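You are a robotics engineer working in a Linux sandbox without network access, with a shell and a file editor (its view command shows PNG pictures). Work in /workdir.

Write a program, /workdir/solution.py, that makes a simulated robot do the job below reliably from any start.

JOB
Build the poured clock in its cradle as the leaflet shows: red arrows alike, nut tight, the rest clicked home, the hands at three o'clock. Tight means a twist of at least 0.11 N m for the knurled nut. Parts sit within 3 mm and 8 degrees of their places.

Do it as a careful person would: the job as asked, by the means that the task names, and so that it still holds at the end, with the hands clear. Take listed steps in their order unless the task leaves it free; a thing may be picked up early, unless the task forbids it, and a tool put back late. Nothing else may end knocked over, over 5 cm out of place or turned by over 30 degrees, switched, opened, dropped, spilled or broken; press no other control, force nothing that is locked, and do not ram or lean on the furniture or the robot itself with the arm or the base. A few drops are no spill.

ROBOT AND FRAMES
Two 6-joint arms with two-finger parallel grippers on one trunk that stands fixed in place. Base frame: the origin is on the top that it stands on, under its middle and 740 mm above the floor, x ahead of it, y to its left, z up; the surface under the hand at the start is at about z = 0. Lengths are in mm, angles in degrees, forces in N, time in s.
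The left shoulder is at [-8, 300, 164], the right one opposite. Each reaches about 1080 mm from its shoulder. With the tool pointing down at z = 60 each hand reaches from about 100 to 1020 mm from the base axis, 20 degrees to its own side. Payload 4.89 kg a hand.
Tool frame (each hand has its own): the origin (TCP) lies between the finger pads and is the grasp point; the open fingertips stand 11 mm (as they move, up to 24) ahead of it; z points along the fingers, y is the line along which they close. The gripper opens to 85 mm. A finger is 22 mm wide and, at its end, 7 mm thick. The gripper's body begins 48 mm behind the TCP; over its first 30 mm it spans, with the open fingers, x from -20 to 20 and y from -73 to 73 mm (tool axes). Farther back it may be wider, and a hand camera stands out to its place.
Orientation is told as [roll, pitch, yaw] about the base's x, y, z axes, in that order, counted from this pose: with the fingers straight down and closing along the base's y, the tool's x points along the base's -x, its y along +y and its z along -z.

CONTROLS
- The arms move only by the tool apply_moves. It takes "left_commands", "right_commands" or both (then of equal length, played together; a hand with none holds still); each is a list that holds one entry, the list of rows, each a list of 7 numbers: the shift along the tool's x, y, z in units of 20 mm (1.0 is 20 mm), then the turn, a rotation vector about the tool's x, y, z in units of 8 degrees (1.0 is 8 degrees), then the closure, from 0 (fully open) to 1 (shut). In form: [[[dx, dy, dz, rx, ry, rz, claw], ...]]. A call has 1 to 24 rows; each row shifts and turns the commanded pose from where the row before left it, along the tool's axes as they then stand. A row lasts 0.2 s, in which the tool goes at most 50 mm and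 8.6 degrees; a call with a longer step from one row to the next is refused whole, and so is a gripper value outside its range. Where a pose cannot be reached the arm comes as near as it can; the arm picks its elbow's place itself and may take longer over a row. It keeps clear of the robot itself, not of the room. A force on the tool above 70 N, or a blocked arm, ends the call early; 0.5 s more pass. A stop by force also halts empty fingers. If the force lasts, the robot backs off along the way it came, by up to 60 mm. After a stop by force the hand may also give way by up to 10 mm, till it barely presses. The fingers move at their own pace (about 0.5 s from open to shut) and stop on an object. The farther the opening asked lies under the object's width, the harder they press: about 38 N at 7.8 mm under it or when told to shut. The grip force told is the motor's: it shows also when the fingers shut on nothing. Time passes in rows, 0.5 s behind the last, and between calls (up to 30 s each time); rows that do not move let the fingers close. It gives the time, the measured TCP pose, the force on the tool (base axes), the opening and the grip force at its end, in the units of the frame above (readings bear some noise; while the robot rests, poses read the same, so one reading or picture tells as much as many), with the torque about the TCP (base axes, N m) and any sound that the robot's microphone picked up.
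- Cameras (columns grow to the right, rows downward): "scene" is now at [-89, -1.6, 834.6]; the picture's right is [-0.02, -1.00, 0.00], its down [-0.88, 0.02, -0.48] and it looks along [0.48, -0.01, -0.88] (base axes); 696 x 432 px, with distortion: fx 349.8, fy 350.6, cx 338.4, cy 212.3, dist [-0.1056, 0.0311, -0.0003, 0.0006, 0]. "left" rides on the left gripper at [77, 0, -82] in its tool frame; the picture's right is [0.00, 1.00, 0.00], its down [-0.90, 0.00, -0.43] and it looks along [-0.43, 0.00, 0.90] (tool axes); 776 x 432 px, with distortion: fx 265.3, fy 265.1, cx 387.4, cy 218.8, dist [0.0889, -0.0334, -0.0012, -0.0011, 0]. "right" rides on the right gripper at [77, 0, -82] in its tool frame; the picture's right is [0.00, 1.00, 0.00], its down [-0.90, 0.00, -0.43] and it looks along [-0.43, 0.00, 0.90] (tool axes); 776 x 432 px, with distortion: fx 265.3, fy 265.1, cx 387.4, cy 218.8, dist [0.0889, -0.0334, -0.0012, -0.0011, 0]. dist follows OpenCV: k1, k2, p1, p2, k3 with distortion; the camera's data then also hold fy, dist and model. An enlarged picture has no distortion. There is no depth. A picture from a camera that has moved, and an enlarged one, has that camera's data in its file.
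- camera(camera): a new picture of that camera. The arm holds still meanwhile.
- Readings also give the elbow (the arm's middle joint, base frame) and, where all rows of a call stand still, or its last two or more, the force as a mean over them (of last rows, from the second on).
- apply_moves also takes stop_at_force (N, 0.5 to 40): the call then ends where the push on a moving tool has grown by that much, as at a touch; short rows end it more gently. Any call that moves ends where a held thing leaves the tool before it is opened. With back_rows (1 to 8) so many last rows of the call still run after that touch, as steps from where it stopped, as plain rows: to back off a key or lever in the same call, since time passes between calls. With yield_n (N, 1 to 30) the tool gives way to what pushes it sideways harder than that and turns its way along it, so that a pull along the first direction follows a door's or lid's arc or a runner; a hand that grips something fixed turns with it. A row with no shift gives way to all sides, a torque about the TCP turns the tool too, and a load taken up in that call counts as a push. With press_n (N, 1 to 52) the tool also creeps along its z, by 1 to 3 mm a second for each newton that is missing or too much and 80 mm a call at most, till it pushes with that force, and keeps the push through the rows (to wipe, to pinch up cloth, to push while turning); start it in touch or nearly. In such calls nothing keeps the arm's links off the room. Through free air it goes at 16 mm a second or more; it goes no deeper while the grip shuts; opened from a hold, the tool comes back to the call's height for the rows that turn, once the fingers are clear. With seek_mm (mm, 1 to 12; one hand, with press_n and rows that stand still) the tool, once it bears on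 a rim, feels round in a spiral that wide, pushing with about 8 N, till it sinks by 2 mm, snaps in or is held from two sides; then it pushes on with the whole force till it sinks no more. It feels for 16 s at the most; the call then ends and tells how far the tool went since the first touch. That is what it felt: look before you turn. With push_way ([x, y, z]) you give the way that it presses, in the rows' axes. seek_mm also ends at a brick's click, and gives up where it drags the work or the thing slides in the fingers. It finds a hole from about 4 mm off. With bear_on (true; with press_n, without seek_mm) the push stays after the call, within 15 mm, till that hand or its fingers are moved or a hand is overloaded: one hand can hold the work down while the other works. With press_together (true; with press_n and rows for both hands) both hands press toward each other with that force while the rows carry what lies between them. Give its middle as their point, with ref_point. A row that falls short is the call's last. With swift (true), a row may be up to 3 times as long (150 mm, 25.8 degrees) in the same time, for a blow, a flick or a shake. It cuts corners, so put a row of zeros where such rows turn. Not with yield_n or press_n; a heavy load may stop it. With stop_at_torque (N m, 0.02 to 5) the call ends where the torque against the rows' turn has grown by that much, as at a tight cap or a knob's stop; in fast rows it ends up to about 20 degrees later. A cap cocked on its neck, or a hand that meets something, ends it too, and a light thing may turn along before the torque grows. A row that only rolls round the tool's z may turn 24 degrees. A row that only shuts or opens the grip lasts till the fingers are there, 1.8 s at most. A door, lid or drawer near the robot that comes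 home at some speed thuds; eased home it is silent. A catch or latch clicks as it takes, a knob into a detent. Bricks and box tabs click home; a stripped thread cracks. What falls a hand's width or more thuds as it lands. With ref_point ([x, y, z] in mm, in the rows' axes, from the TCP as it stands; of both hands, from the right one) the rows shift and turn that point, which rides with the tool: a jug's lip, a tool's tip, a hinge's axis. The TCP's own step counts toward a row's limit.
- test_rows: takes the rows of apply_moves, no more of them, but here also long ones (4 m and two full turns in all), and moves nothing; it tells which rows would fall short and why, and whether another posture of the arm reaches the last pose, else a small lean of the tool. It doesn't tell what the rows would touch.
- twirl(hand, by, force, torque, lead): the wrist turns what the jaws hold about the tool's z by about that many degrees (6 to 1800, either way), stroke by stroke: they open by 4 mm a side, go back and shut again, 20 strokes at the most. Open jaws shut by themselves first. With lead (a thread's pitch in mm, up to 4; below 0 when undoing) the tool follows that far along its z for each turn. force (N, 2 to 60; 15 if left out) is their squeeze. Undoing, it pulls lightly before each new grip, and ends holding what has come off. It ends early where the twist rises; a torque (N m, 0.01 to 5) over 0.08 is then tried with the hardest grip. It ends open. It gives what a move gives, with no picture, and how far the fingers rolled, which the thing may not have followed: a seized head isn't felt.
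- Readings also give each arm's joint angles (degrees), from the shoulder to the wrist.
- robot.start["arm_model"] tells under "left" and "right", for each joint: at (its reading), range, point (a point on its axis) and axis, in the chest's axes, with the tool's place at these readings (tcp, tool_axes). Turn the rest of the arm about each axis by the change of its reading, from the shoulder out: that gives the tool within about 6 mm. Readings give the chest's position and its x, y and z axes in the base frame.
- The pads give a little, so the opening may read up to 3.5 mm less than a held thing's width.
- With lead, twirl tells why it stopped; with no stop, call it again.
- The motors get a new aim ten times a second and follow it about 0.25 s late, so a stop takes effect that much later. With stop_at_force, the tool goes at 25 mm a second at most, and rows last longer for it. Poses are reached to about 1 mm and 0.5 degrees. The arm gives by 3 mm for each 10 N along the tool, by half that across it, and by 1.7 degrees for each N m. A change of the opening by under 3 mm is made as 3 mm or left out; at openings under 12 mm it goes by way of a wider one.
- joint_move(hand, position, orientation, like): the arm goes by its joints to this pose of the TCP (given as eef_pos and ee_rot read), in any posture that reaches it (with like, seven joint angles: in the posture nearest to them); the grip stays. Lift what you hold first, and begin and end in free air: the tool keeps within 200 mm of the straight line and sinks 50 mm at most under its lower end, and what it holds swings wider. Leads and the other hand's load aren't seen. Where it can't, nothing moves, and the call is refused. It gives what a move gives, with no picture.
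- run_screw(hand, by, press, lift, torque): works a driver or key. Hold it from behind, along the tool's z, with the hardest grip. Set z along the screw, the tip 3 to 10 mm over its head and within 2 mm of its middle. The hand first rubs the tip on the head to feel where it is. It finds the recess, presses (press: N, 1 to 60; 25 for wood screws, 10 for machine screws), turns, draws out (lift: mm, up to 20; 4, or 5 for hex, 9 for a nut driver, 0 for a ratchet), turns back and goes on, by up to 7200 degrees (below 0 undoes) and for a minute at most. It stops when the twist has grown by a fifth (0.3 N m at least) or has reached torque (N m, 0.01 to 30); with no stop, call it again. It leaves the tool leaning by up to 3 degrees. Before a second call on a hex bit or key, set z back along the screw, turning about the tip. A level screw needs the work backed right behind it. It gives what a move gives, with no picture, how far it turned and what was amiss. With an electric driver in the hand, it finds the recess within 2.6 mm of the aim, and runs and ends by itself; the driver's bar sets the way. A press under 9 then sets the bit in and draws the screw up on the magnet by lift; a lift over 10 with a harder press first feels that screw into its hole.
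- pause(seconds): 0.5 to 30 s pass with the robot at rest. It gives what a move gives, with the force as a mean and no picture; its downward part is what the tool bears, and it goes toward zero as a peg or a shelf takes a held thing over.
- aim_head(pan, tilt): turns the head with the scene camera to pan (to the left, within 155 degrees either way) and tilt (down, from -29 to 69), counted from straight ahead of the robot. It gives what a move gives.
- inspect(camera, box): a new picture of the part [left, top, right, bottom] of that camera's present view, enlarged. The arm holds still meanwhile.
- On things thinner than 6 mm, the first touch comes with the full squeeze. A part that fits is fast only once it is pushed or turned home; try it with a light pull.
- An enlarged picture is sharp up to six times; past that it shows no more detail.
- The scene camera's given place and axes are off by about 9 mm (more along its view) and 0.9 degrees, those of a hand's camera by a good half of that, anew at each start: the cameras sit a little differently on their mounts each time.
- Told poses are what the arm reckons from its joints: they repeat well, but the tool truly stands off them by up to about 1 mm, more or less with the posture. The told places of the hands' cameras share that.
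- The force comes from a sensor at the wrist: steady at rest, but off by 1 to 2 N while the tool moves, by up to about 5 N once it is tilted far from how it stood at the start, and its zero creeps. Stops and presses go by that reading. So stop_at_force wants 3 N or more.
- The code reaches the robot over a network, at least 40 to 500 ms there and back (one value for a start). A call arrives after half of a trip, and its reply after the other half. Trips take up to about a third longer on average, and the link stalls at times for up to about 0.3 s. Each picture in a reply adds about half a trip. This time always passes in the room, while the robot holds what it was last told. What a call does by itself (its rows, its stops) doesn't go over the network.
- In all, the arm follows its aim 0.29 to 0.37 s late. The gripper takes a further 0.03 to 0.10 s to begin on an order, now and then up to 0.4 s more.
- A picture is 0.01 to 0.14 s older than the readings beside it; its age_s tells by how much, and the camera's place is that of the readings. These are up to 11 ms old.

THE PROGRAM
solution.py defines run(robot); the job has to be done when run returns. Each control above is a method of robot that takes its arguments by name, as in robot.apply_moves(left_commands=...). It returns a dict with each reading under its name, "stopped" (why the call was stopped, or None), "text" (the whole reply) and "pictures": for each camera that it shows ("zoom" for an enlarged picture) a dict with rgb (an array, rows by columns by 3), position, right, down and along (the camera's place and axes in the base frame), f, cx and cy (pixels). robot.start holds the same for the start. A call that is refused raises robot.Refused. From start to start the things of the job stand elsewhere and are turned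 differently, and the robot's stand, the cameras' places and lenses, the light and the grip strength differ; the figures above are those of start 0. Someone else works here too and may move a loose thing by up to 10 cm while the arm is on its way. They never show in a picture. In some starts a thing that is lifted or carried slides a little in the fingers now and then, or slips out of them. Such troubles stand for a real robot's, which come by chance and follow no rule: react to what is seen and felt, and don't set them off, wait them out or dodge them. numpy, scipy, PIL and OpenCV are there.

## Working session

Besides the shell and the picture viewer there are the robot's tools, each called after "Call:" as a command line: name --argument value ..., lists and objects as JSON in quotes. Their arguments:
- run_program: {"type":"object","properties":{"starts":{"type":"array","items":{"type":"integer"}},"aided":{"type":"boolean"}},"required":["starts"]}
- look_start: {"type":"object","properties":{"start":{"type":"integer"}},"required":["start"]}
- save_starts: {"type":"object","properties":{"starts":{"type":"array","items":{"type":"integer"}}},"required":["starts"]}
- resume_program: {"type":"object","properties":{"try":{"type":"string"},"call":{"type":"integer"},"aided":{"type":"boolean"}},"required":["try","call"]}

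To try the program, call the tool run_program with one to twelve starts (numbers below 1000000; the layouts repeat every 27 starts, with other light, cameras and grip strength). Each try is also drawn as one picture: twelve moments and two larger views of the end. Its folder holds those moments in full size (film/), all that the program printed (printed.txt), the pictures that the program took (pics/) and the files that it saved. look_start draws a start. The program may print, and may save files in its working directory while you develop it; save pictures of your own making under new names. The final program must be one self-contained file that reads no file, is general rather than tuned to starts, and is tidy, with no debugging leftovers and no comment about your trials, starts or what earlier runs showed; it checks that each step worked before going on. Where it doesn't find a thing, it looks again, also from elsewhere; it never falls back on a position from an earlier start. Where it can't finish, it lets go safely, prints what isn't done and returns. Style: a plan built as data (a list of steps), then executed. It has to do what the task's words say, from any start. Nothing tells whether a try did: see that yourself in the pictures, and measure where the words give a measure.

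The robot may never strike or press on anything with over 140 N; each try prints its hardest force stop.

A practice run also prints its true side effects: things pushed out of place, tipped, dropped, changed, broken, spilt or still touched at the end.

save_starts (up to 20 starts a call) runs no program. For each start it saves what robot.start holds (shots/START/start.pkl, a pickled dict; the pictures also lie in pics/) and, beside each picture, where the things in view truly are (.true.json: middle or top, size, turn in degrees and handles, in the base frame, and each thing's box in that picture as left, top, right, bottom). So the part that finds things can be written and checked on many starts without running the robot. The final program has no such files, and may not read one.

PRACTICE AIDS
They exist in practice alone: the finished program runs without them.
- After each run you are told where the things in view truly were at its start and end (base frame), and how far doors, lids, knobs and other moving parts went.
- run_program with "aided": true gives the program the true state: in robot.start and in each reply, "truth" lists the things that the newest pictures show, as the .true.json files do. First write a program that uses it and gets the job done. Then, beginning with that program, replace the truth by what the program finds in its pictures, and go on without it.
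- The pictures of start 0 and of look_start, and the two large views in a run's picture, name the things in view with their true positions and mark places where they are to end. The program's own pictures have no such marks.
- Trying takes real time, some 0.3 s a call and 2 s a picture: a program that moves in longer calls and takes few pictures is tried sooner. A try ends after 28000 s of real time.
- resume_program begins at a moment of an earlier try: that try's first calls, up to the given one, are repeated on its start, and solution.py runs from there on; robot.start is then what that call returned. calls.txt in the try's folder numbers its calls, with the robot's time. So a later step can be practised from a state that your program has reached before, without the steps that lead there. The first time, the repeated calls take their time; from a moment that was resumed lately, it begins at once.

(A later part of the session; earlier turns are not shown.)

```bash
cd /workdir; cat src/40_rig.py src/45_scout.py
```

```text
# ---------------------------------------------------------------- moving and looking

class Rig:
    """The robot's controls in terms of base-frame poses."""

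    def __init__(self, robot):
        self.robot = robot
        self.state = dict(robot.start)
        chest = Pose(np.array(self.state["chest position"]), np.array(self.state["chest axes"]).T)
        self.arms = {h: Arm(self.state["arm_model"][h], chest) for h in HANDS}
        self.aim = {h: self.pose(h) for h in HANDS}
        self.claw = {h: 1 - min(self.gap(h), FULL_GAP) / FULL_GAP for h in HANDS}
        self.lens = {name: View.of(picture) for name, picture in self.state["pictures"].items()}
        self.mount = {h: Pose(self.pose(h).to_local(self.lens[h].camera.p), self.pose(h).R.T @ self.lens[h].camera.R)
                      for h in HANDS}
        self.lay_by = {h: [Pose(at_height(arm.base + 440 * heading(SIDE[h] * angle), min(330 + 3 * angle, 550)), tool_down(0))
                           for angle in range(25, 116, 5)] for h, arm in self.arms.items()}
        self.tall = []
        self.clicked = False
        self.correction = {name: Pose(np.zeros(3), np.eye(3)) for name in self.lens}

    def parked(self, hand):
        """Whether an arm is at the end of its lay-by: swung outwards, where it leaves the table to the other."""
        return norm(self.aim[hand].p - self.lay_by[hand][-1].p) < 20

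    def pose(self, hand):
        angles = Rotation.from_euler("xyz", self.state[hand + "_ee_rot"], degrees=True)
        return Pose(np.array(self.state[hand + "_eef_pos"], float), angles.as_matrix() @ tool_down(0))

    def gap(self, hand):
        return self.state[hand + "_finger_gap"]

    def force(self, hand):
        return np.array(self.state.get(hand + "_mean force", self.state[hand + "_force"]), float)

    def call(self, control, **arguments):
        reply = getattr(self.robot, control)(**arguments)
        if "time_s" in reply:
            self.state = reply
        self.clicked |= bool(re.search("snap|click", str(reply.get("heard"))))
        return reply

    def row(self, hand, start, end):
        shift, spin = start.to_local(end.p) / 20, turn_between(start.R, end.R) / 8
        return [float(x) for x in (*shift, *spin, self.claw[hand])]

    def play(self, paths, rest=0, **options):
        """Runs one row to each pose of the paths; tells why it ended early, or None."""
        count = max(len(path) for path in paths.values()) + rest
        paths = {h: [self.aim[h]] + path + [(path or [self.aim[h]])[-1]] * (count - len(path)) for h, path in paths.items()}
        for first in range(0, count, 24):
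            last = min(first + 24, count)
            rows = {h + "_commands": [[self.row(h, *path[i:i + 2]) for i in range(first, last)]]
                    for h, path in paths.items()}
            stopped = self.call("apply_moves", **rows, **options)["stopped"]
            row = re.search(r"row (\d+).*on the row's line", stopped or "")
            for hand, path in paths.items():
                now, self.aim[hand] = self.pose(hand), path[last]
                if row:
                    self.aim[hand] = nearest_on(path[first:first + int(row[1]) + 1], now)
                elif stopped or "press_n" in options:
                    self.aim[hand] = now
                elif norm(now.p - path[last].p) > 16 or norm(turn_between(now.R, path[last].R)) > 5:
                    self.aim[hand], stopped = now, "fell short"
            if "left the tool" in (stopped or ""):
                raise Lost("a part slipped out of the fingers")
            if stopped:
                return stopped
        return None

    @staticmethod
    def line(start, end, step=45.0, spin=8.0):
        change = turn_between(start.R, end.R)
        count = int(max(1, np.ceil(norm(end.p - start.p) / step), np.ceil(norm(change) / spin)))
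        return [between(start, end, t) for t in np.arange(1, count + 1) / count]

    def move(self, hand, pose, step=45.0, rest=0, **options):
        return self.play({hand: self.line(self.aim[hand], pose, step)}, rest, **options)

    def move_both(self, goals, step, rest=0, **options):
        """Takes both hands in step along straight lines."""
        shares = np.linspace(0, 1, max(len(self.line(self.aim[h], goals[h], step)) for h in HANDS) + 1)[1:]
        return self.play({h: [between(self.aim[h], goals[h], share) for share in shares] for h in HANDS}, rest, **options)

    def settle(self, hand, pose):
        """Brings a hand in free air to a pose, making up for any drift of the commanded pose."""
        for _ in range(2):
            now = self.pose(hand)
            if norm(now.p - pose.p) < 0.8 and norm(turn_between(now.R, pose.R)) < 0.45:
                return
            if norm(self.aim[hand].p - pose.p) < 0.01 and norm(turn_between(self.aim[hand].R, pose.R)) < 0.01:
                self.aim[hand] = between(self.aim[hand], now, 0.75)
            self.move(hand, pose, rest=2)

    def touch(self, hand, pose, force=4.0, step=3.0):
        """Goes gently to a pose or until something is in the way; tells how far short of it the hand is."""
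        self.move(hand, pose, step, stop_at_force=force)
        if norm(self.pose(hand).p - self.aim[hand].p) > 2:
            self.aim[hand] = self.pose(hand)
        return norm(self.aim[hand].p - pose.p)

    def press(self, hand, force, rows=8, **options):
        """Pushes straight down with a force."""
        down = [float(x) for x in -self.aim[hand].R[2]]
        return self.play({hand: [self.aim[hand]] * rows}, press_n=force, push_way=down, **options)

    def withdraw(self, hand, shift):
        """Moves off whatever the hand bears on, and learns where the commanded pose has got to."""
        self.move(hand, self.aim[hand].shifted(shift), step=20, rest=2)
        self.aim[hand] = self.pose(hand)

    def reaches(self, hand, pose, solids):
        """Whether an arm can take a pose with its links clear of the other, parked arm and of some solids."""
        arm, other = self.arms[hand], OTHER[hand]
        if not arm.can_take(pose):
            return False
        points, radii = arm.balls(pose)
        outer = arm.links[:, 0] > 2
        whole = np.r_[points, pose.to_base(hand_outline())], np.r_[radii, np.zeros(len(hand_outline()))]
        return ((clearance(solids, points[outer]) - radii[outer]).min() > 12
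                and gap_between(*whole, *self.arms[other].balls(self.lay_by[other][-1])) > 58)

    def can_follow(self, paths, solids=()):
        """Whether the joints allow the paths, and the robot stays clear of itself, of all that is tall and of some solids."""
        rows = {}
        for hand, path in paths.items():
            arm, path = self.arms[hand], [self.aim[hand]] + path
            angles = [arm.solve(pose) for pose in path]
            if any(q is None for q in angles) or np.abs(np.diff(angles, axis=0)).max() > 45:
                return False
            if min(arm.room(pose) for pose in path[1:]) < min(1.5, arm.room(path[0])):
                return False
            points = np.array([pose.to_base(hand_skin(40, 12)) for pose in path[1:]])
            if clearance(self.tall, points).min() < 4 or clearance(solids, points).min() < 12:
                return False
            path = [path[i] for i in np.unique(np.linspace(0, len(path) - 1, 25).round().astype(int))]
            rows[hand + "_commands"] = [[self.row(hand, a, b) for a, b in zip(path, path[1:])]]
        try:
            return "short" not in self.call("test_rows", **rows)["text"]
        except self.robot.Refused:
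            return False

    def route(self, hand, goal, then=(), height=TRAVEL_HEIGHT, solids=()):
        """A path to a pose from which those in then can follow; over everything on the table, or lower and clear of solids."""
        way_out = self.lay_by[hand][::-1] if self.parked(hand) else []
        start = [self.aim[hand], *way_out][-1]
        (lean0, yaw0), (lean1, yaw1) = lean_and_yaw(start.R), lean_and_yaw(goal.R)
        if apart(start.p, goal.p) < 12 and norm(turn_between(start.R, goal.R)) < 12:
            height = 0.0
        height += 2.5 * max(norm(lean0) - 45, norm(lean1) - 45, 0)
        first, last = (at_height(p, max(p[2], height)) for p in (start.p, goal.p))
        onward = [p for a, b in zip([goal, *then], then) for p in self.line(a, b)]
        middle = (first + last) / 2
        detours = [middle, vec(330, middle[1], middle[2]), vec(280, SIDE[hand] * 130, middle[2] + 40),
                   vec(380, middle[1] * 0.6, middle[2] + 90)]
        for via, swing in product(detours, sorted(wrap(yaw1 - yaw0) + vec(-360, 0, 360), key=abs)[:2]):
            length = norm(via - first) + norm(last - via)
            count = int(np.ceil(max(length / 42, (abs(swing) + norm(lean1 - lean0)) / 8, 1)))
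            knot = norm(via - first) / max(length, 1e-6)
            path = way_out + (self.line(start, Pose(first, start.R)) if norm(first - start.p) > 1 else [])
            for t in np.arange(1, count + 1) / count:
                p = [np.interp(t, [0, knot, 1], column) for column in np.array([first, via, last]).T]
                lean = Rotation.from_rotvec(lean0 + (lean1 - lean0) * t, degrees=True).as_matrix()
                path.append(Pose(np.array(p), lean @ tool_down(yaw0 + swing * t)))
            path += self.line(path[-1], goal) if norm(last - goal.p) > 1 else []
            if self.can_follow({hand: path + onward}, solids):
                return path
        return None

    def travel(self, hand, goal, rest=0):
        path = self.route(hand, goal)
        if path is None:
            raise Trouble(f"the {hand} hand has no way to {goal.p.round()}")
        self.follow(hand, path, rest)

    def follow(self, hand, path, rest=0):
        stopped = self.play({hand: path}, rest)
        if stopped:
            raise Trouble(f"the {hand} hand was held up: {stopped}")

    def park(self, hand):
        if self.parked(hand):
            return
        gate, *onward = self.lay_by[hand]
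        if not (path := self.route(hand, gate, onward)):
            self.move(hand, Pose(at_height(self.aim[hand].p, gate.p[2]), self.aim[hand].R))
            self.call("joint_move", hand=hand, position=list(map(float, gate.p)), orientation=[0, 0, 0],
                      like=list(map(float, np.insert(self.arms[hand].solve(gate), 2, 0))))
            self.aim[hand], path = self.pose(hand), [gate]
        self.follow(hand, path + onward)

    def by_nearness(self, point):
        """The hands, the one that suits a point best first."""
        return sorted(HANDS, key=lambda hand: apart(point, self.arms[hand].base) + 70 * self.parked(hand))

    def twirl(self, hand, angle, torque, lead):
        """Turns what is between the jaws stroke by stroke; tells whether it got as tight as asked."""
        reply = self.call("twirl", hand=hand, by=angle, force=15, torque=torque, lead=lead)
        self.aim[hand] = self.pose(hand)
        self.set_gap(hand, self.gap(hand))
        return "rose to the torque" in (reply["stopped"] or "")

    def set_gap(self, hand, gap):
        self.claw[hand] = float(np.clip(1 - gap / FULL_GAP, 0, 1))

    def grip(self, hand, gap):
        self.set_gap(hand, gap)
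        self.play({hand: [self.aim[hand]]})
        return self.gap(hand)

    def camera_at(self, hand, pose):
        mount = self.mount[hand]
        return replace(self.lens[hand], camera=Pose(pose.to_base(mount.p), pose.R @ mount.R))

    def look(self, camera, point=None, zoom=1.0):
        """A picture of that camera, enlarged round a point."""
        lens = self.lens[camera]
        if camera in HANDS:
            lens = self.camera_at(camera, self.pose(camera)).mounted(self.correction[camera])
        size = vec(*lens.rgb.shape[1::-1])
        half = size / zoom / 2
        middle = size / 2 if point is None else np.clip(lens.project(point), half, size - half)
        reply = self.call("inspect", camera=camera, box=[float(x) for x in (*(middle - half), *(middle + half))])
        return View.of(reply["pictures"]["zoom"]).mounted(self.correction[camera])


# ---------------------------------------------------------------- looking for things

class Scout:
    """Takes the hand cameras round the table and keeps the model of the room up to date."""

    HIGH = [vec(10, 0, 245)]
    OVER_CLOCK = [vec(45, 0, 170)]
    ASKANCE = [vec(25, 0, 110)]
    CLOSE = [vec(25, -50, 100), vec(25, 50, 100)]

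    def __init__(self, rig):
        self.rig = rig
        self.room = None
        self.rounds = 0
        self.side = 0.0
        self.leads = []
        self.nothing_at = []

    def overview(self, tilt):
        """A picture of the table from the head, with the arms out of its way."""
        rig = self.rig
        for hand in HANDS:
            rig.park(hand)
        rig.call("aim_head", pan=0, tilt=tilt)
        rig.lens["scene"] = View.of(rig.call("camera", camera="scene")["pictures"]["scene"])
        return rig.look("scene", vec(330, 0, 0), 1.7)

    def find_fixtures(self):
        """Finds rack and cradle, and on the way how the hand cameras truly sit."""
        for tilt in (64, 58, 69):
            view = self.overview(tilt)
            rack = rack_in(view, flat_pose(vec(300, -100, RACK_TOP), 0), (220, 380), 1.4)[0]
            if rack is not None:
                break
        else:
            raise Trouble("the rack does not show")
        rack = Pose(at_height(rack.p, RACK_TOP), rack.R)
        centre = cradle_in(view, flat_pose(at_height(rack.to_base(vec(30, 230, 0)), PLATE_TOP), 0), 90)
        rig, sightings = self.rig, []
        rig.tall = Room(rack, flat_pose(at_height(centre, 0), rack.yaw), []).tall
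        for hand in HANDS:
            rig.park(OTHER[hand])
            sightings += self.sight_rack(hand, rack)
        mounts, rack = adjust_mounts(sightings, rack)
        rig.correction.update(mounts)
        self.room = Room(rack, flat_pose(at_height(centre, 0), rack.yaw), rig.arms.values())
        cradles = []
        for yaw in (90, -90, 0, 180):
            hand, _ = self.stand_over(at_height(centre, 50), self.OVER_CLOCK, yaw)
            cradles += filter(None, [cradle_from(rig.look(hand, centre, 1.2), centre)])
            if len(cradles) == 2:
                self.room = Room(rack, between(*cradles, 0.5), rig.arms.values())
                return self.find_leaflet()
        raise Trouble("the cradle does not show clearly")

    def find_leaflet(self):
        """Narrows the space that is kept clear for the leaflet to where it truly stands."""
        rig, room = self.rig, self.room
        around = flat_pose(room.cradle.to_base(vec(190, -25, 0)), room.cradle.yaw)
        for yaw in (0, 30):
            hand, _ = self.stand_over(around.to_base(vec(-100, 0, 0)), self.HIGH, yaw)
            if foot := leaflet_in(rig.look(hand, around.p, 1.1), around):
                room.leaflet = leaflet_at(foot, LEAFLET_HALF + 6)
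                break
        rig.tall = room.tall

    def sight_rack(self, hand, rack):
        sightings = []
        for yaw, pitch, height in ((90, 0, 135), (0, 0, 110), (0, 20, 140), (-90, 0, 135), (-180, 0, 110),
                                   (-45, 0, 120), (45, 20, 150), (135, -20, 120), (-135, 20, 150)):
            pose = holding(vec(45, 0, height), rack.p, tool_axes(yaw * SIDE[hand], pitch))
            path = len(sightings) < 5 and self.rig.arms[hand].can_take(pose) and self.rig.route(hand, pose)
            if path:
                self.rig.follow(hand, path, rest=2)
                view = self.rig.look(hand, rack.p, 1.7)
                holes = rack_sighting(view, rack)
                sightings += [(hand, view, *holes)] if holes else []
        if len(sightings) < 3:
            raise Trouble(f"the {hand} camera does not see the rack's holes")
        return sightings

    def stand_over(self, point, offsets, yaw=0.0):
        """Brings a hand to the first of some poses that have a point at these offsets, in as plain sight as can be."""
        rig, choices = self.rig, []
        for (rank, hand), pitch, swing in product(enumerate(rig.by_nearness(point)), (0, 20, 40, -20, -36), range(-180, 180, 30)):
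            poses = [holding(offset, point, tool_axes(yaw + swing, pitch)) for offset in offsets]
            hidden = max(self.room.hidden(rig.camera_at(hand, pose).camera.p, point + circle(5, 6)) for pose in poses)
            choices.append((1500 * hidden + 350 * rank + max(3.5 * pitch, -10 * pitch) + abs(swing), hand, poses))
        choices.sort(key=lambda choice: choice[0])
        for _, hand, poses in islice((choice for choice in choices if self.suits(*choice[1:])), 16):
            rig.park(OTHER[hand])
            if path := rig.route(hand, poses[0], poses[1:]):
                rig.follow(hand, path, rest=2)
                return hand, poses
        raise Trouble(f"no camera gets a view of {point.round()}")

    def suits(self, hand, poses):
        solids, points = self.room.walls + [self.room.table], hand_skin(round(self.rig.gap(hand)), 10)
        return all(self.rig.reaches(hand, pose, solids) and clearance(solids, pose.to_base(points)).min() > 15 for pose in poses)

    def find_face(self):
        """Measures the face where it was last seen, else wherever it is near the cradle."""
        room = self.room
        places = [room.face.p] if room.face else []
        places += [room.cradle.to_base(vec(x, y, FACE_TOP)) for x, y in ((20, 260), (-120, 330), (60, 420), (0, 0), (-120, -150), (60, -250))]
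        for place, yaw in product(places, (0, -60)):
            known = room.face is not None and place is room.face.p
            hand, _ = self.stand_over(place, self.OVER_CLOCK, yaw)
            view = self.rig.look(hand, place, 1.3 if known else 1.0)
            rough = face_in(view, flat_pose(place, 0), 130 if known else 240, 1.0 if known else 1.3)
            if rough is None:
                continue
            if apart(rough.p, place) > 25 or not known:
                hand, _ = self.stand_over(rough.p, self.OVER_CLOCK, yaw)
                view = self.rig.look(hand, rough.p, 1.3)
            face, rings = face_from_rings([view], rough)
            if rings >= 6 and (face := by_arrow(view, face)):
                room.face = face
                return face
        raise Trouble("the face is nowhere to be seen")

    def find_face_by_markers(self):
        """Measures the face in the cradle by its four large markers."""
        hand, _ = self.stand_over(self.room.face.p, self.OVER_CLOCK, self.side)
        face = face_from_markers(self.rig.look(hand, self.room.face.p, 1.3), self.room.face)
        if face is None:
            raise Trouble("the large markers do not all show in their places")
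        self.room.shift_face(face)
        return face

    def find_socket(self, hand, point):
        """Where a socket is now, as the face can turn a little on the shaft and with the movement in its nest."""
        face, ring = self.room.face, ring_near(self.rig.look(hand, point, 3.0), flat_pose(point, 0))
        if ring is None:
            return point
        self.room.shift_face(face.turned(turn(UP, bearing(ring - face.p) - bearing(point - face.p)), face.p))
        return ring

    def find_blade(self, hand, hub):
        """By how much a hand of the clock is turned away from a pose over the face; None if it does not show."""
        return blade_in(self.rig.look(hand, hub.to_base(vec(30, 0, 0)), 2.0), hub)

    def scan(self, hand, centre, zoom, reach=400.0, faintest=0.5):
        """Brings the list of loose parts up to date for what a hand's camera sees from where it is."""
        rig, room = self.rig, self.room
        view, own = rig.look(hand, centre, zoom), [Solid.box(rig.pose(hand), *spans) for spans in fingers(rig.gap(hand))]
        on_face = centre[2] > FACE_TOP - 3
        sweep = Sweep.of_face(view, room, own) if on_face else Sweep.of_table(view, centre, room, own)
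        room.things = [thing for thing in room.things if not sweep.misses(thing)]
        for thing in room.things:
            sweep.hide(thing.solids)
        for blobs in sweep.blobs(faintest):
            point, kinds = blobs[0].point, room.still_loose([kind for blob in blobs for kind in blob.kinds])
            if not kinds or not room.within(point) or apart(point, centre) > reach:
                continue
            size = 2 * max(kind.reach for kind in kinds) + 45
            close = rig.look(hand, point, np.clip(1.63 * norm(point - view.camera.p) / size, 1, 6))
            for blob in blobs:
                if thing := identify(room, [close], blob):
                    room.add(thing)
                    sweep.hide(thing.solids)
                    break

    def survey_spots(self):
        """Places to look at, one round over the table; each round looks from another side and between the last."""
        cradle, odd = self.room.cradle.p, self.rounds % 2
        rows = [(cradle[0] + 90 - 60 * odd, (130, -110, -380)), (cradle[0] - 120 - 60 * odd, (-380, -110, 130))]
        spots = [vec(x, cradle[1] + y + (130 * odd if y > 0 else -60 * odd), 0) for x, ys in rows for y in ys]
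        return spots + [vec(50 - 50 * odd, 170, 0), vec(50 - 50 * odd, -170, 0)]

    def survey(self, done=lambda: False):
        """Goes once round the table, or until what is wanted has turned up."""
        yaw, spots = (0, 100, -100, 180)[self.rounds % 4], self.survey_spots()
        self.rounds += not done()
        for spot in sorted(spots, key=lambda spot: self.rig.by_nearness(spot)[0]):
            if done():
                return
            try:
                hand, _ = self.stand_over(spot, self.HIGH, yaw)
            except Trouble:
                continue
            self.scan(hand, spot, 1.4)

    def look_round(self, point, yaws):
        """Scans a place from several sides."""
        for yaw in yaws:
            with suppress(Trouble):
                hand, _ = self.stand_over(at_height(point, max(point[2], 50)), self.OVER_CLOCK, yaw)
                self.scan(hand, point, 1.2)

    def look_under_face(self, done):
        """Scans the cradle's plate slantwise between the posts, until what is wanted has turned up."""
        for angle in range(15, 360, 60):
            spot = self.room.cradle.to_base(62 * heading(angle) + (PLATE_TOP + 6) * UP)
            with suppress(Trouble):
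                if not done():
                    self.scan(self.stand_over(spot, self.ASKANCE, angle + 180)[0], spot, 2.2, 70, faintest=0.25)

    def examine(self, thing):
        """Looks closely from two sides at a part and at what lies round it; None if it is not there."""
        rig, room, middle = self.rig, self.room, thing.middle
        long = thing.kind not in SMALL_KINDS
        side = self.side + 110 * self.letdowns(thing)
        hand, poses = self.stand_over(middle, [offset + long * 30 * UP for offset in self.CLOSE], side)
        zoom = 2.2 if long else 4.0
        views = [rig.look(hand, middle, zoom)]
        rig.move(hand, poses[1], rest=2)
        views.append(rig.look(hand, middle, zoom))
        room.forget(thing)
        kinds = [MOVEMENT] if thing.kind is MOVEMENT else POINTERS if long else SMALL_KINDS
        found = identify(room, views[::-1], Blob(middle, kinds, thing.pose.yaw + np.arange(-8, 9, 4) if kinds is POINTERS else None))
        if found:
            room.add(found)
        else:
            self.nothing_at.append(middle)
        self.scan(hand, middle, 1.2, thing.kind.reach + 70 if found else 400)
        return found and room.add(found)

    def letdowns(self, thing):
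        """How often a close look has found nothing where a part now seems to be."""
        return sum(norm(point - thing.middle) < 10 for point in self.nothing_at)

    def still_there(self, hand, thing):
        """Whether a hand's camera sees a part where it was measured, or at least cannot tell."""
        kind, view = thing.kind, self.rig.look(hand, thing.middle, 4.0 if thing.kind in SMALL_KINDS else 2.0)
        if self.room.hidden(view.camera.p, thing.middle + circle(3, 4)):
            return True
        patch = Patch(view, thing.middle, kind.reach + 8, 0.28 * max(1.0, kind.reach / 25))
        fit, pose = refine(kind, thing.pose, [patch], vec(2, 2, 0.3, 1, 1, 10))
        return fit > 0.7 * thing.fit and norm(pose.to_base(kind.middle) - thing.middle) < 2

    def each(self, wanted):
        """Yields the wanted ones of the parts that are known, one after the other and freshly measured."""
        done = []
        for _ in range(16):
            things = [thing for thing in self.room.things if wanted(thing) and thing not in done and self.letdowns(thing) < 3]
            if not things:
                return
            done.append(min(things, key=lambda thing: (self.letdowns(thing), thing.sure, -thing.fit)))
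            try:
                done.append(self.examine(done[-1]))
            except Trouble:
                continue
            if done[-1] and wanted(done[-1]):
                yield done[-1]

    def search(self, kind):
        """Looks for a part of a kind: where one was lost, among those that may have been mistaken, then all round."""
        def known():
            return any(thing.kind is kind and not self.letdowns(thing) for thing in self.room.things)

        while self.leads and not known():
            lead = self.leads.pop()
            for place in [at_height(lead, 0), self.room.face.p][::1 if apart(lead, self.room.face.p) > FACE_RADIUS else -1]:
                self.look_round(place, (yaw for yaw in (self.side, self.side + 150) if not known()))
        if not known():
            list(self.each(lambda thing: not thing.sure and thing.kind.colour == kind.colour and not known()))
        self.survey(known)
        self.look_round(self.room.face.p, [self.side] * (not known()))
        if apart(self.room.face.p, self.room.cradle.p) < 20:
            self.look_under_face(known)
```

```bash
cd /workdir; cat src/50_plan.py
```

```text
# ---------------------------------------------------------------- planning grips

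@dataclass(eq=False)
class Hold:
    """A way for the pads to bear on a part, in the part's frame.

    They must cover at least so much of a line that runs midway between them. They close across the part's axis
    unless a direction is given. To fit the part or pass it on, they must keep within the free heights.
    """

    width: float
    line: np.ndarray
    least: float
    free: tuple = (-np.inf, np.inf)
    closing: np.ndarray = None
    cost: float = 0.0


def round_hold(width, low, high, least, *free):
    return Hold(width, np.outer((low, high), UP), least, free)


BODY = {SMALL: round_hold(13, 0, 8, 4, 2.0, np.inf), LARGE: round_hold(18, 0, 8, 4, 2.0, np.inf),
        NUT: round_hold(19.6, 0, 8, 4, 0.8, np.inf), WASHER: round_hold(24, -3, 3, 2.2, -7.0, np.inf),
        CAP: round_hold(12, 0, 6, 3.5, 0.8, np.inf), MOVEMENT: round_hold(56, 0, 16, 6, 2.5, np.inf),
        HOUR_HAND: round_hold(16, 0, 6.5, 3.5, 0.8, np.inf), MINUTE_HAND: round_hold(16, 0, 6.5, 3.5, 0.8, np.inf)}
BY_THE_PEG = round_hold(6, -6, 0, 3.5, -np.inf, -1.4)
PITCHES = (0, 12, -12, 24, -24, 36, -36, 48, -48)
STEEP_PITCHES = (*PITCHES, 58, 66)
REST_PITCHES = np.arange(-42, 61, 6)


def any_holds(thing):
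    """All holds by which a part can be lifted, never mind how it then sits in the fingers."""
    kind = thing.kind
    holds = [replace(BODY[kind], free=(-np.inf, np.inf))] + [BY_THE_PEG] * (kind in MARKERS)
    if abs(thing.tilt - 90) < 15:
        across = unit(np.cross(UP, thing.pose.R[2]))
        for skew in np.radians((15, 30, 45, 60, 75, 90, 105, 120, 135, 150, 165)):
            closing, along = across * np.cos(skew) + UP * np.sin(skew), UP * np.cos(skew) - across * np.sin(skew)
            depths = kind.points @ closing
            ends = np.array([kind.points[edge].mean(0) for edge in (depths < depths.min() + 0.3, depths > depths.max() - 0.3)])
            length = np.ptp(ends @ along) + 3
            holds.append(Hold(np.ptp(depths), ends.mean(0) + np.outer((-length / 2, length / 2), along), length - 0.1,
                              closing=closing, cost=1 + 2.5 * abs(np.sin(2 * skew))))
    return holds


@dataclass
class Grip:
    """A tool pose at which to shut the fingers from a gap, and the part's pose in the tool after that."""

    pose: Pose
    held: Pose
    hold: Hold
    gap: float
    near: Pose = None
    away: Pose = None

    @property
    def slant(self):
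        """Angle between the fingers and the part's axis."""
        return lean_of(-self.held.R[:, 2])

    def tool_for(self, pose):
        """The tool pose that brings the held part to a pose."""
        return holding(self.held.p, pose.p, pose.R @ self.held.R.T)


def head_grip(kind):
    """The grip in which a hand takes a marker squarely by its head."""
    hold = BODY[kind]
    return Grip(None, Pose((tip_ahead(hold.width) + hold.free[0] + 0.5) * UP, tool_down(0).T), hold, hold.width + 11)


def grip_yaws(thing, hold):
    if hold.closing is not None:
        return bearing(thing.pose.R @ hold.closing) + vec(-90, 90)
    if thing.kind.symmetry and thing.tilt < 25:
        return thing.pose.yaw + np.arange(0, 360, 90 if thing.kind.symmetry == 4 else 180)
    if min(thing.tilt, 180 - thing.tilt) < 9:
        return np.arange(0, 360, 15)
    return bearing(thing.pose.R[:, 2]) + vec(0, 180)


def grips_with(obstacles, thing, hold, axes, play):
    """Yields the best few grips with these tool axes and so much play on either side of the part, with their costs."""
    part = axes.T @ thing.pose.R
    if hold.closing is None:
        part = Rotation.from_rotvec(np.cross(part[:, 2], unit(part[:, 2] * (1, 0, 1)))).as_matrix() @ part
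    tip, centre, line = tip_ahead(hold.width), hold.line.mean(0), part @ (hold.line[1] - hold.line[0])
    overlap = 2.6 if hold.closing is None else 1.6
    places = np.array([(x, 0, tip - depth) for x in range(-14, 15) for depth in np.arange(-1, 13, 0.4)])
    spots = (places[:, None, None] + np.linspace(-0.5, 0.5, 17)[:, None, None] * line
             + np.outer((-overlap, overlap, -3.8, 3.8, -5, 5), unit(np.cross(line, vec(0, 1, 0)))))
    on_pad = (np.abs(spots[..., 0]) <= PAD / 2) & (spots[..., 2] <= tip)
    corners = np.array([(x, 0, z) for x in (-PAD / 2, PAD / 2) for z in (tip, tip - 30)])
    heights = (corners - places[:, None]) @ part[:, 2] + centre[2]
    good = ((on_pad[..., :2].all(-1).mean(1) * norm(line) >= hold.least)
            & (heights.min(1) >= hold.free[0]) & (heights.max(1) <= hold.free[1]))
    places, cover, gap = places[good], on_pad[good].mean((1, 2)), hold.width + 2 * play
    origins = thing.pose.to_base(centre) - places @ axes.T
    points = finger_skin(round(gap), round(hold.width)) @ axes.T
    for sample in (points[::47], points[::7], points):
        clear = clearances(obstacles, sample + UP, origins, 1.5) > 1.45 if len(places) else []
        places, cover, origins = places[clear], cover[clear], origins[clear]
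    if not len(places):
        return
    cost = 10 * (1 - cover) + 0.05 * np.abs(places[:, 0]) + 1.2 * (3.4 - clearances(obstacles, points[::2], origins + 3 * UP, 3.4))
    for low, high in ((-14, -5), (-4, 4), (5, 14)):
        choice = np.flatnonzero((places[:, 0] >= low) & (places[:, 0] <= high))
        if len(choice):
            i = choice[cost[choice].argmin()]
            yield cost[i], Grip(Pose(origins[i], axes), Pose(places[i] - part @ centre, part), hold, gap)


def awkwardness(kind, axis):
    """For each of the REST_PITCHES, a cost of putting down a part that has its axis so in the tool.

    A part is of use upright, a marker also on its side, a ring also upside down; else on its side is halfway there.
    """
    angles = np.radians(REST_PITCHES)
    tilts = np.degrees(np.arccos(np.clip(axis[0] * np.sin(angles) - axis[2] * np.cos(angles), -1, 1)))
    attitudes = {0: 0, 90: 0 if kind in MARKERS else 30, 180: 0 if kind in (NUT, WASHER) else 170}
    costs = [cost + np.interp(np.abs(tilts - tilt), (0, 8, 180), (0, 1, 170)) for tilt, cost in attitudes.items()]
    return np.min(costs, axis=0) + np.abs(REST_PITCHES) / 30


def settings(kind, grip):
    """Ways to put a held part down, as cost, pitch and the tool's height; the best first."""
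    ups = np.array([tool_axes(0, pitch)[2] for pitch in REST_PITCHES]).T
    lowest = (grip.held.to_base(kind.points) @ ups).min(0)
    drops = np.maximum(lowest - (finger_skin(round(grip.gap), round(grip.hold.width)) @ ups).min(0) + 0.6, 0)
    return sorted(zip(awkwardness(kind, grip.held.R[:, 2]) + 0.4 * drops, REST_PITCHES, drops - lowest))


class Agenda:
    """A search that does the cheapest piece of work first; a piece may note further work, or a result."""

    def __init__(self):
        self.queue, self.order = [], counter()

    def note(self, cost, work, *arguments):
        heapq.heappush(self.queue, (cost, next(self.order), work, arguments))

    def results(self):
        while self.queue:
            cost, _, work, arguments = heapq.heappop(self.queue)
            if work:
                work(cost, *arguments)
            else:
                yield arguments


class Planner:
    """Chooses hands, grips and places that the arms can reach and the room allows."""

    def __init__(self, rig, room):
        self.rig, self.room = rig, room
        self.failed = []
        self.pushed_from = []

    def round(self, thing, reach):
        return [solid for solid in self.room.obstacles(thing) if solid.distance(thing.middle) < thing.kind.reach + reach]

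    def eludes(self, thing):
        """Whether the fingers have missed a part more than once where it lies."""
        return sum(apart(pose.p, thing.middle) < 25 for pose in self.failed) > 1

    def allows(self, hand, pose, gap, but=None, rise=0.0):
        """Whether a hand can be at a pose, and come down to it from higher up."""
        obstacles = self.room.obstacles(but)
        if not all(self.rig.reaches(hand, pose.shifted(height * UP), obstacles) for height in {0, rise}):
            return False
        points = pose.to_base(hand_skin(round(gap), 3))
        return swept(obstacles, points) > 0.2 and swept(obstacles, points + 3 * UP, rise * UP) > 0.8

    def with_ways(self, hand, thing, grip):
        """The grip with a pose to come in from and one to go out to, or None where there is no such way."""
        if not self.allows(hand, grip.pose, grip.gap, thing):
            return None
        obstacles, back = self.room.obstacles(thing), -grip.pose.R[:, 2]
        points = grip.pose.to_base(hand_skin(round(grip.gap), 3)) + 2 * UP

        def open_to(shift):
            return self.allows(hand, grip.pose.shifted(shift), grip.gap, thing, rise=70) and swept(obstacles, points, shift) > 0.8

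        back = next(filter(open_to, (45 * back, 85 * back)), None)
        if back is None:
            return None
        load = thing.pose.to_base(thing.kind.points) + 2 * UP
        least = min(swept(obstacles, load) - 0.3, 1.0)
        for out in [25 * UP, back] + [2 * UP + 45 * heading(angle) for angle in range(0, 360, 30)]:
            if min(swept(obstacles, load, out), swept(obstacles, load + out, 90 * UP)) > least and open_to(out):
                return replace(grip, near=grip.pose.shifted(back), away=grip.pose.shifted(out))
        return None

    def picks(self, thing, holds, pitches, bias=lambda axes: 0, drawback=lambda hand, grip: 0):
        """Yields hands with grips that they can make, best first.

        Bias gives a further cost of the tool's axes; drawback gives one of the whole grip, or None to rule it out.
        """
        obstacles, agenda = self.round(thing, 80), Agenda()

        def place(cost, hold, axes, play):
            rough = holding(20 * UP, thing.middle, axes)
            hands = [hand for hand, arm in self.rig.arms.items() if arm.room(rough) > 0 and arm.leeway(rough) > -15]
            for (more, grip), hand in product(grips_with(obstacles, thing, hold, axes, play) if hands else [], hands):
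                tried = sum(norm(pose.p - grip.pose.p) < 8 and abs(pose.R[:, 1] @ axes[:, 1]) > 0.9 for pose in self.failed)
                agenda.note(cost + more + 1.5 * tried + apart(thing.middle, self.rig.arms[hand].base) / 400, check, hand, grip)

        def check(cost, hand, grip):
            if (more := drawback(hand, grip)) is not None:
                agenda.note(cost + more, find_ways, hand, grip)

        def find_ways(cost, hand, grip):
            if grip := self.with_ways(hand, thing, grip):
                agenda.note(cost + 0.05 * max(20 - self.rig.arms[hand].leeway(grip.pose), 0), None, hand, grip)

        for hold in holds:
            for yaw, pitch, play in product(grip_yaws(thing, hold), pitches, (4.5, 3.0)):
                axes = tool_axes(yaw, pitch)
                agenda.note(hold.cost + bias(axes) + 0.08 * abs(pitch) + 0.004 * abs(wrap(yaw)) + 4.5 - play, place, hold, axes, play)
        return agenda.results()

    def gains(self, thing, shifts):
        """For shifts of a part along a line over its floor, how much better it would lie there; 0 past an obstacle."""
        higher = [solid for solid in self.round(thing, 150) if solid.top > thing.foot + 3]
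        gaps = clearances(higher, thing.pose.to_base(thing.kind.points), shifts)
        space = np.minimum(clearance(higher, thing.middle + shifts) - thing.kind.reach, 30)
        remote = np.linalg.norm(thing.middle + shifts - self.room.cradle.p * (1, 0, 0), axis=1)
        gain = space - 0.1 * remote - 0.05 * np.linalg.norm(shifts, axis=1)
        return (gain - gain[0]) * (np.minimum.accumulate(gaps) > min(gaps[0] - 0.3, 1.0))

    def behind(self, thing, way):
        """Yields poses, each with a cost, in which shut fingertips stand ready to push a part along a way."""
        points, across = thing.pose.to_base(thing.kind.points), np.cross(UP, way)
        heights = {floor.top + 1 for floor in self.room.floors
                   if thing.foot - 3 < floor.top < points[:, 2].max() - 3 and floor.distance(thing.middle) < 45}
        rear = thing.middle + (((points - thing.middle) @ way).min() - 4) * way
        leans = [(0, 0), *product((15, 30), range(0, 360, 45))]
        for (lean, towards), swing in product(leans, (90, -90, 0, 180)):
            axes = turn(heading(bearing(way) + towards + 90), lean) @ tool_down(bearing(way) + swing)
            tips = finger_skin(0, 0) @ axes.T
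            tips = tips[tips[:, 2] < tips[:, 2].min() + 9]
            front = (tips @ way).max() * way + (tips @ across).mean() * across + tips[:, 2].min() * UP
            for height, aside in product({*heights, thing.middle[2] - 2}, (0, 5, -5, 8.5, -8.5) if swing % 180 else (0, 4, -4)):
                cost = 0.1 * lean + 0.4 * abs(aside) + 0.3 * height
                yield cost, Pose(at_height(rear + aside * across, height) - front, axes)

    def pushes(self, thing):
        """Yields hands, poses of their shut fingertips, and shifts from there that push a part into the open; best first."""
        nearest, obstacles = self.round(thing, 50), self.round(thing, 150)
        lengths, agenda = np.arange(0, 80, 4), Agenda()

        def stroke(cost, start, way, gains):
            points = start.to_base(hand_skin(0, 4)) + UP
            points = points[points[:, 2] < 90]
            meets = swept(thing.solids, points - UP, 30 * way) < -min(3, 0.35 * thing.kind.height)
            if meets and clearance(nearest, points).min() > 1.45:
                free = np.minimum.accumulate(clearances(obstacles, points, np.outer(lengths + 4, way), 2.0)) > 1.45
                if (gains * free).max() > 1:
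                    agenda.note(cost + gains.max() - (gains * free).max(), check, start, way * (lengths[(gains * free).argmax()] + 4))

        def check(cost, start, shift):
            for hand in self.rig.by_nearness(start.p):
                if self.allows(hand, start, 0, rise=70) and self.allows(hand, start.shifted(shift), 0, thing, rise=70):
                    agenda.note(cost, None, hand, start, shift)

        for way in circle(1, 24):
            gains = self.gains(thing, np.outer(lengths, way))
            for cost, start in self.behind(thing, way) if gains.max() > 1 else ():
                tried = sum(norm(pose.p - start.p) < 10 for pose in self.pushed_from)
                agenda.note(cost - gains.max() + 6 * tried, stroke, start, way, gains)
        return agenda.results()

    def placings(self, hand, grip, poses, rise):
        """Yields those of some poses that a hand can bring its part to, each with the lowest tool pose over it."""
        tips = grip.held.to_local(finger_skin(round(grip.gap), round(grip.hold.width)))[:, 2].min()
        tools = [(pose, grip.tool_for(pose).shifted(max(0.6 - tips, 0) * UP)) for pose in poses]
        for pose, tool in sorted(tools, key=lambda pair: abs(lean_and_yaw(pair[1].R)[1]) - 0.3 * apart(pair[0].p, self.rig.arms[hand].base)):
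            if self.allows(hand, tool, grip.gap, rise=rise):
                yield pose, tool

    def meetings(self, giver, giving, taking):
        """Yields poses for both hands to pass a marker on: close by, low and away from the clock, in case it falls."""
        rig, taker, lean = self.rig, OTHER[giver], turn(heading(0), 45 * SIDE[giver])
        axes = max((lean.T @ tool_down(yaw) for yaw in (90, -90)), key=lambda axes: axes @ giving.held.R[:, 2] @ lean @ UP)
        points = np.array(list(product(range(160, 481, 30), range(-330, 331, 30), (55, 90, 140, 200))), float)
        way, from_clock = (np.linalg.norm((points - place)[:, :2], axis=1) for place in (rig.aim[giver].p, self.room.cradle.p))
        over_stand = clearance(self.room.stands, points * (1, 1, 0)) < 15
        cost = way + 2 * points[:, 2] + 2 * np.maximum(190 - from_clock, 0) + 60 * over_stand
        obstacles, skin_points = self.room.obstacles(), hand_skin(40, 12)
        for point in points[np.argsort(cost)]:
            offer, take = holding(giving.held.p, point, axes), holding(taking.held.p, point, lean @ tool_down(0))
            poses = (giver, offer), (taker, take), (taker, take.shifted(lean @ (65 * UP))), (giver, offer.shifted(-50 * axes[:, 2]))
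            if all(clearance(obstacles, pose.to_base(skin_points)).min() > 15 and rig.reaches(hand, pose, obstacles)
                   for hand, pose in poses):
                yield offer, take

    def free_spots(self, kind, near):
        """Places on the bare table where a part is easy to take again, the best first."""
        room = self.room
        spots = np.array([room.cradle.to_base(vec(x, y, 0)) for x in range(-240, 121, 20) for y in range(-420, 421, 20)])
        others = [solid for solid in room.obstacles() if solid is not room.table]
        space = np.minimum(*(clearance(others, spots + z * UP) for z in (3, 65))) - kind.reach
        from_bases = np.array([[apart(spot, arm.base) for arm in self.rig.arms.values()] for spot in spots])
        from_cradle = np.linalg.norm(spots - room.cradle.p, axis=1)
        good = (space > 20) & (spots[:, 0] > 120) & (from_cradle > CLOCK_ZONE + 40) & (from_bases.min(1) > 255)
        cost = np.linalg.norm(spots - near, axis=1) / 100 + 0.15 * np.maximum(45 - space, 0) + np.maximum(from_bases.max(1) - 680, 0) / 40
        return spots[good][np.argsort(cost[good])]

    def rests(self, hand, kind, grip):
        """Yields tool poses in which a hand can leave the part that it holds on the table, as usefully as it can."""
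        spots = self.free_spots(kind, self.rig.aim[hand].p)[:40:4]
        for (_, pitch, height), spot, yaw in product(settings(kind, grip)[:4], spots, (0, 60, -60, 120, -120, 180)):
            axes = tool_axes(yaw, pitch)
            pose = Pose(at_height(spot - axes @ grip.held.to_base(kind.middle), height), axes)
            if self.allows(hand, pose, grip.gap, rise=70):
                yield pose
```

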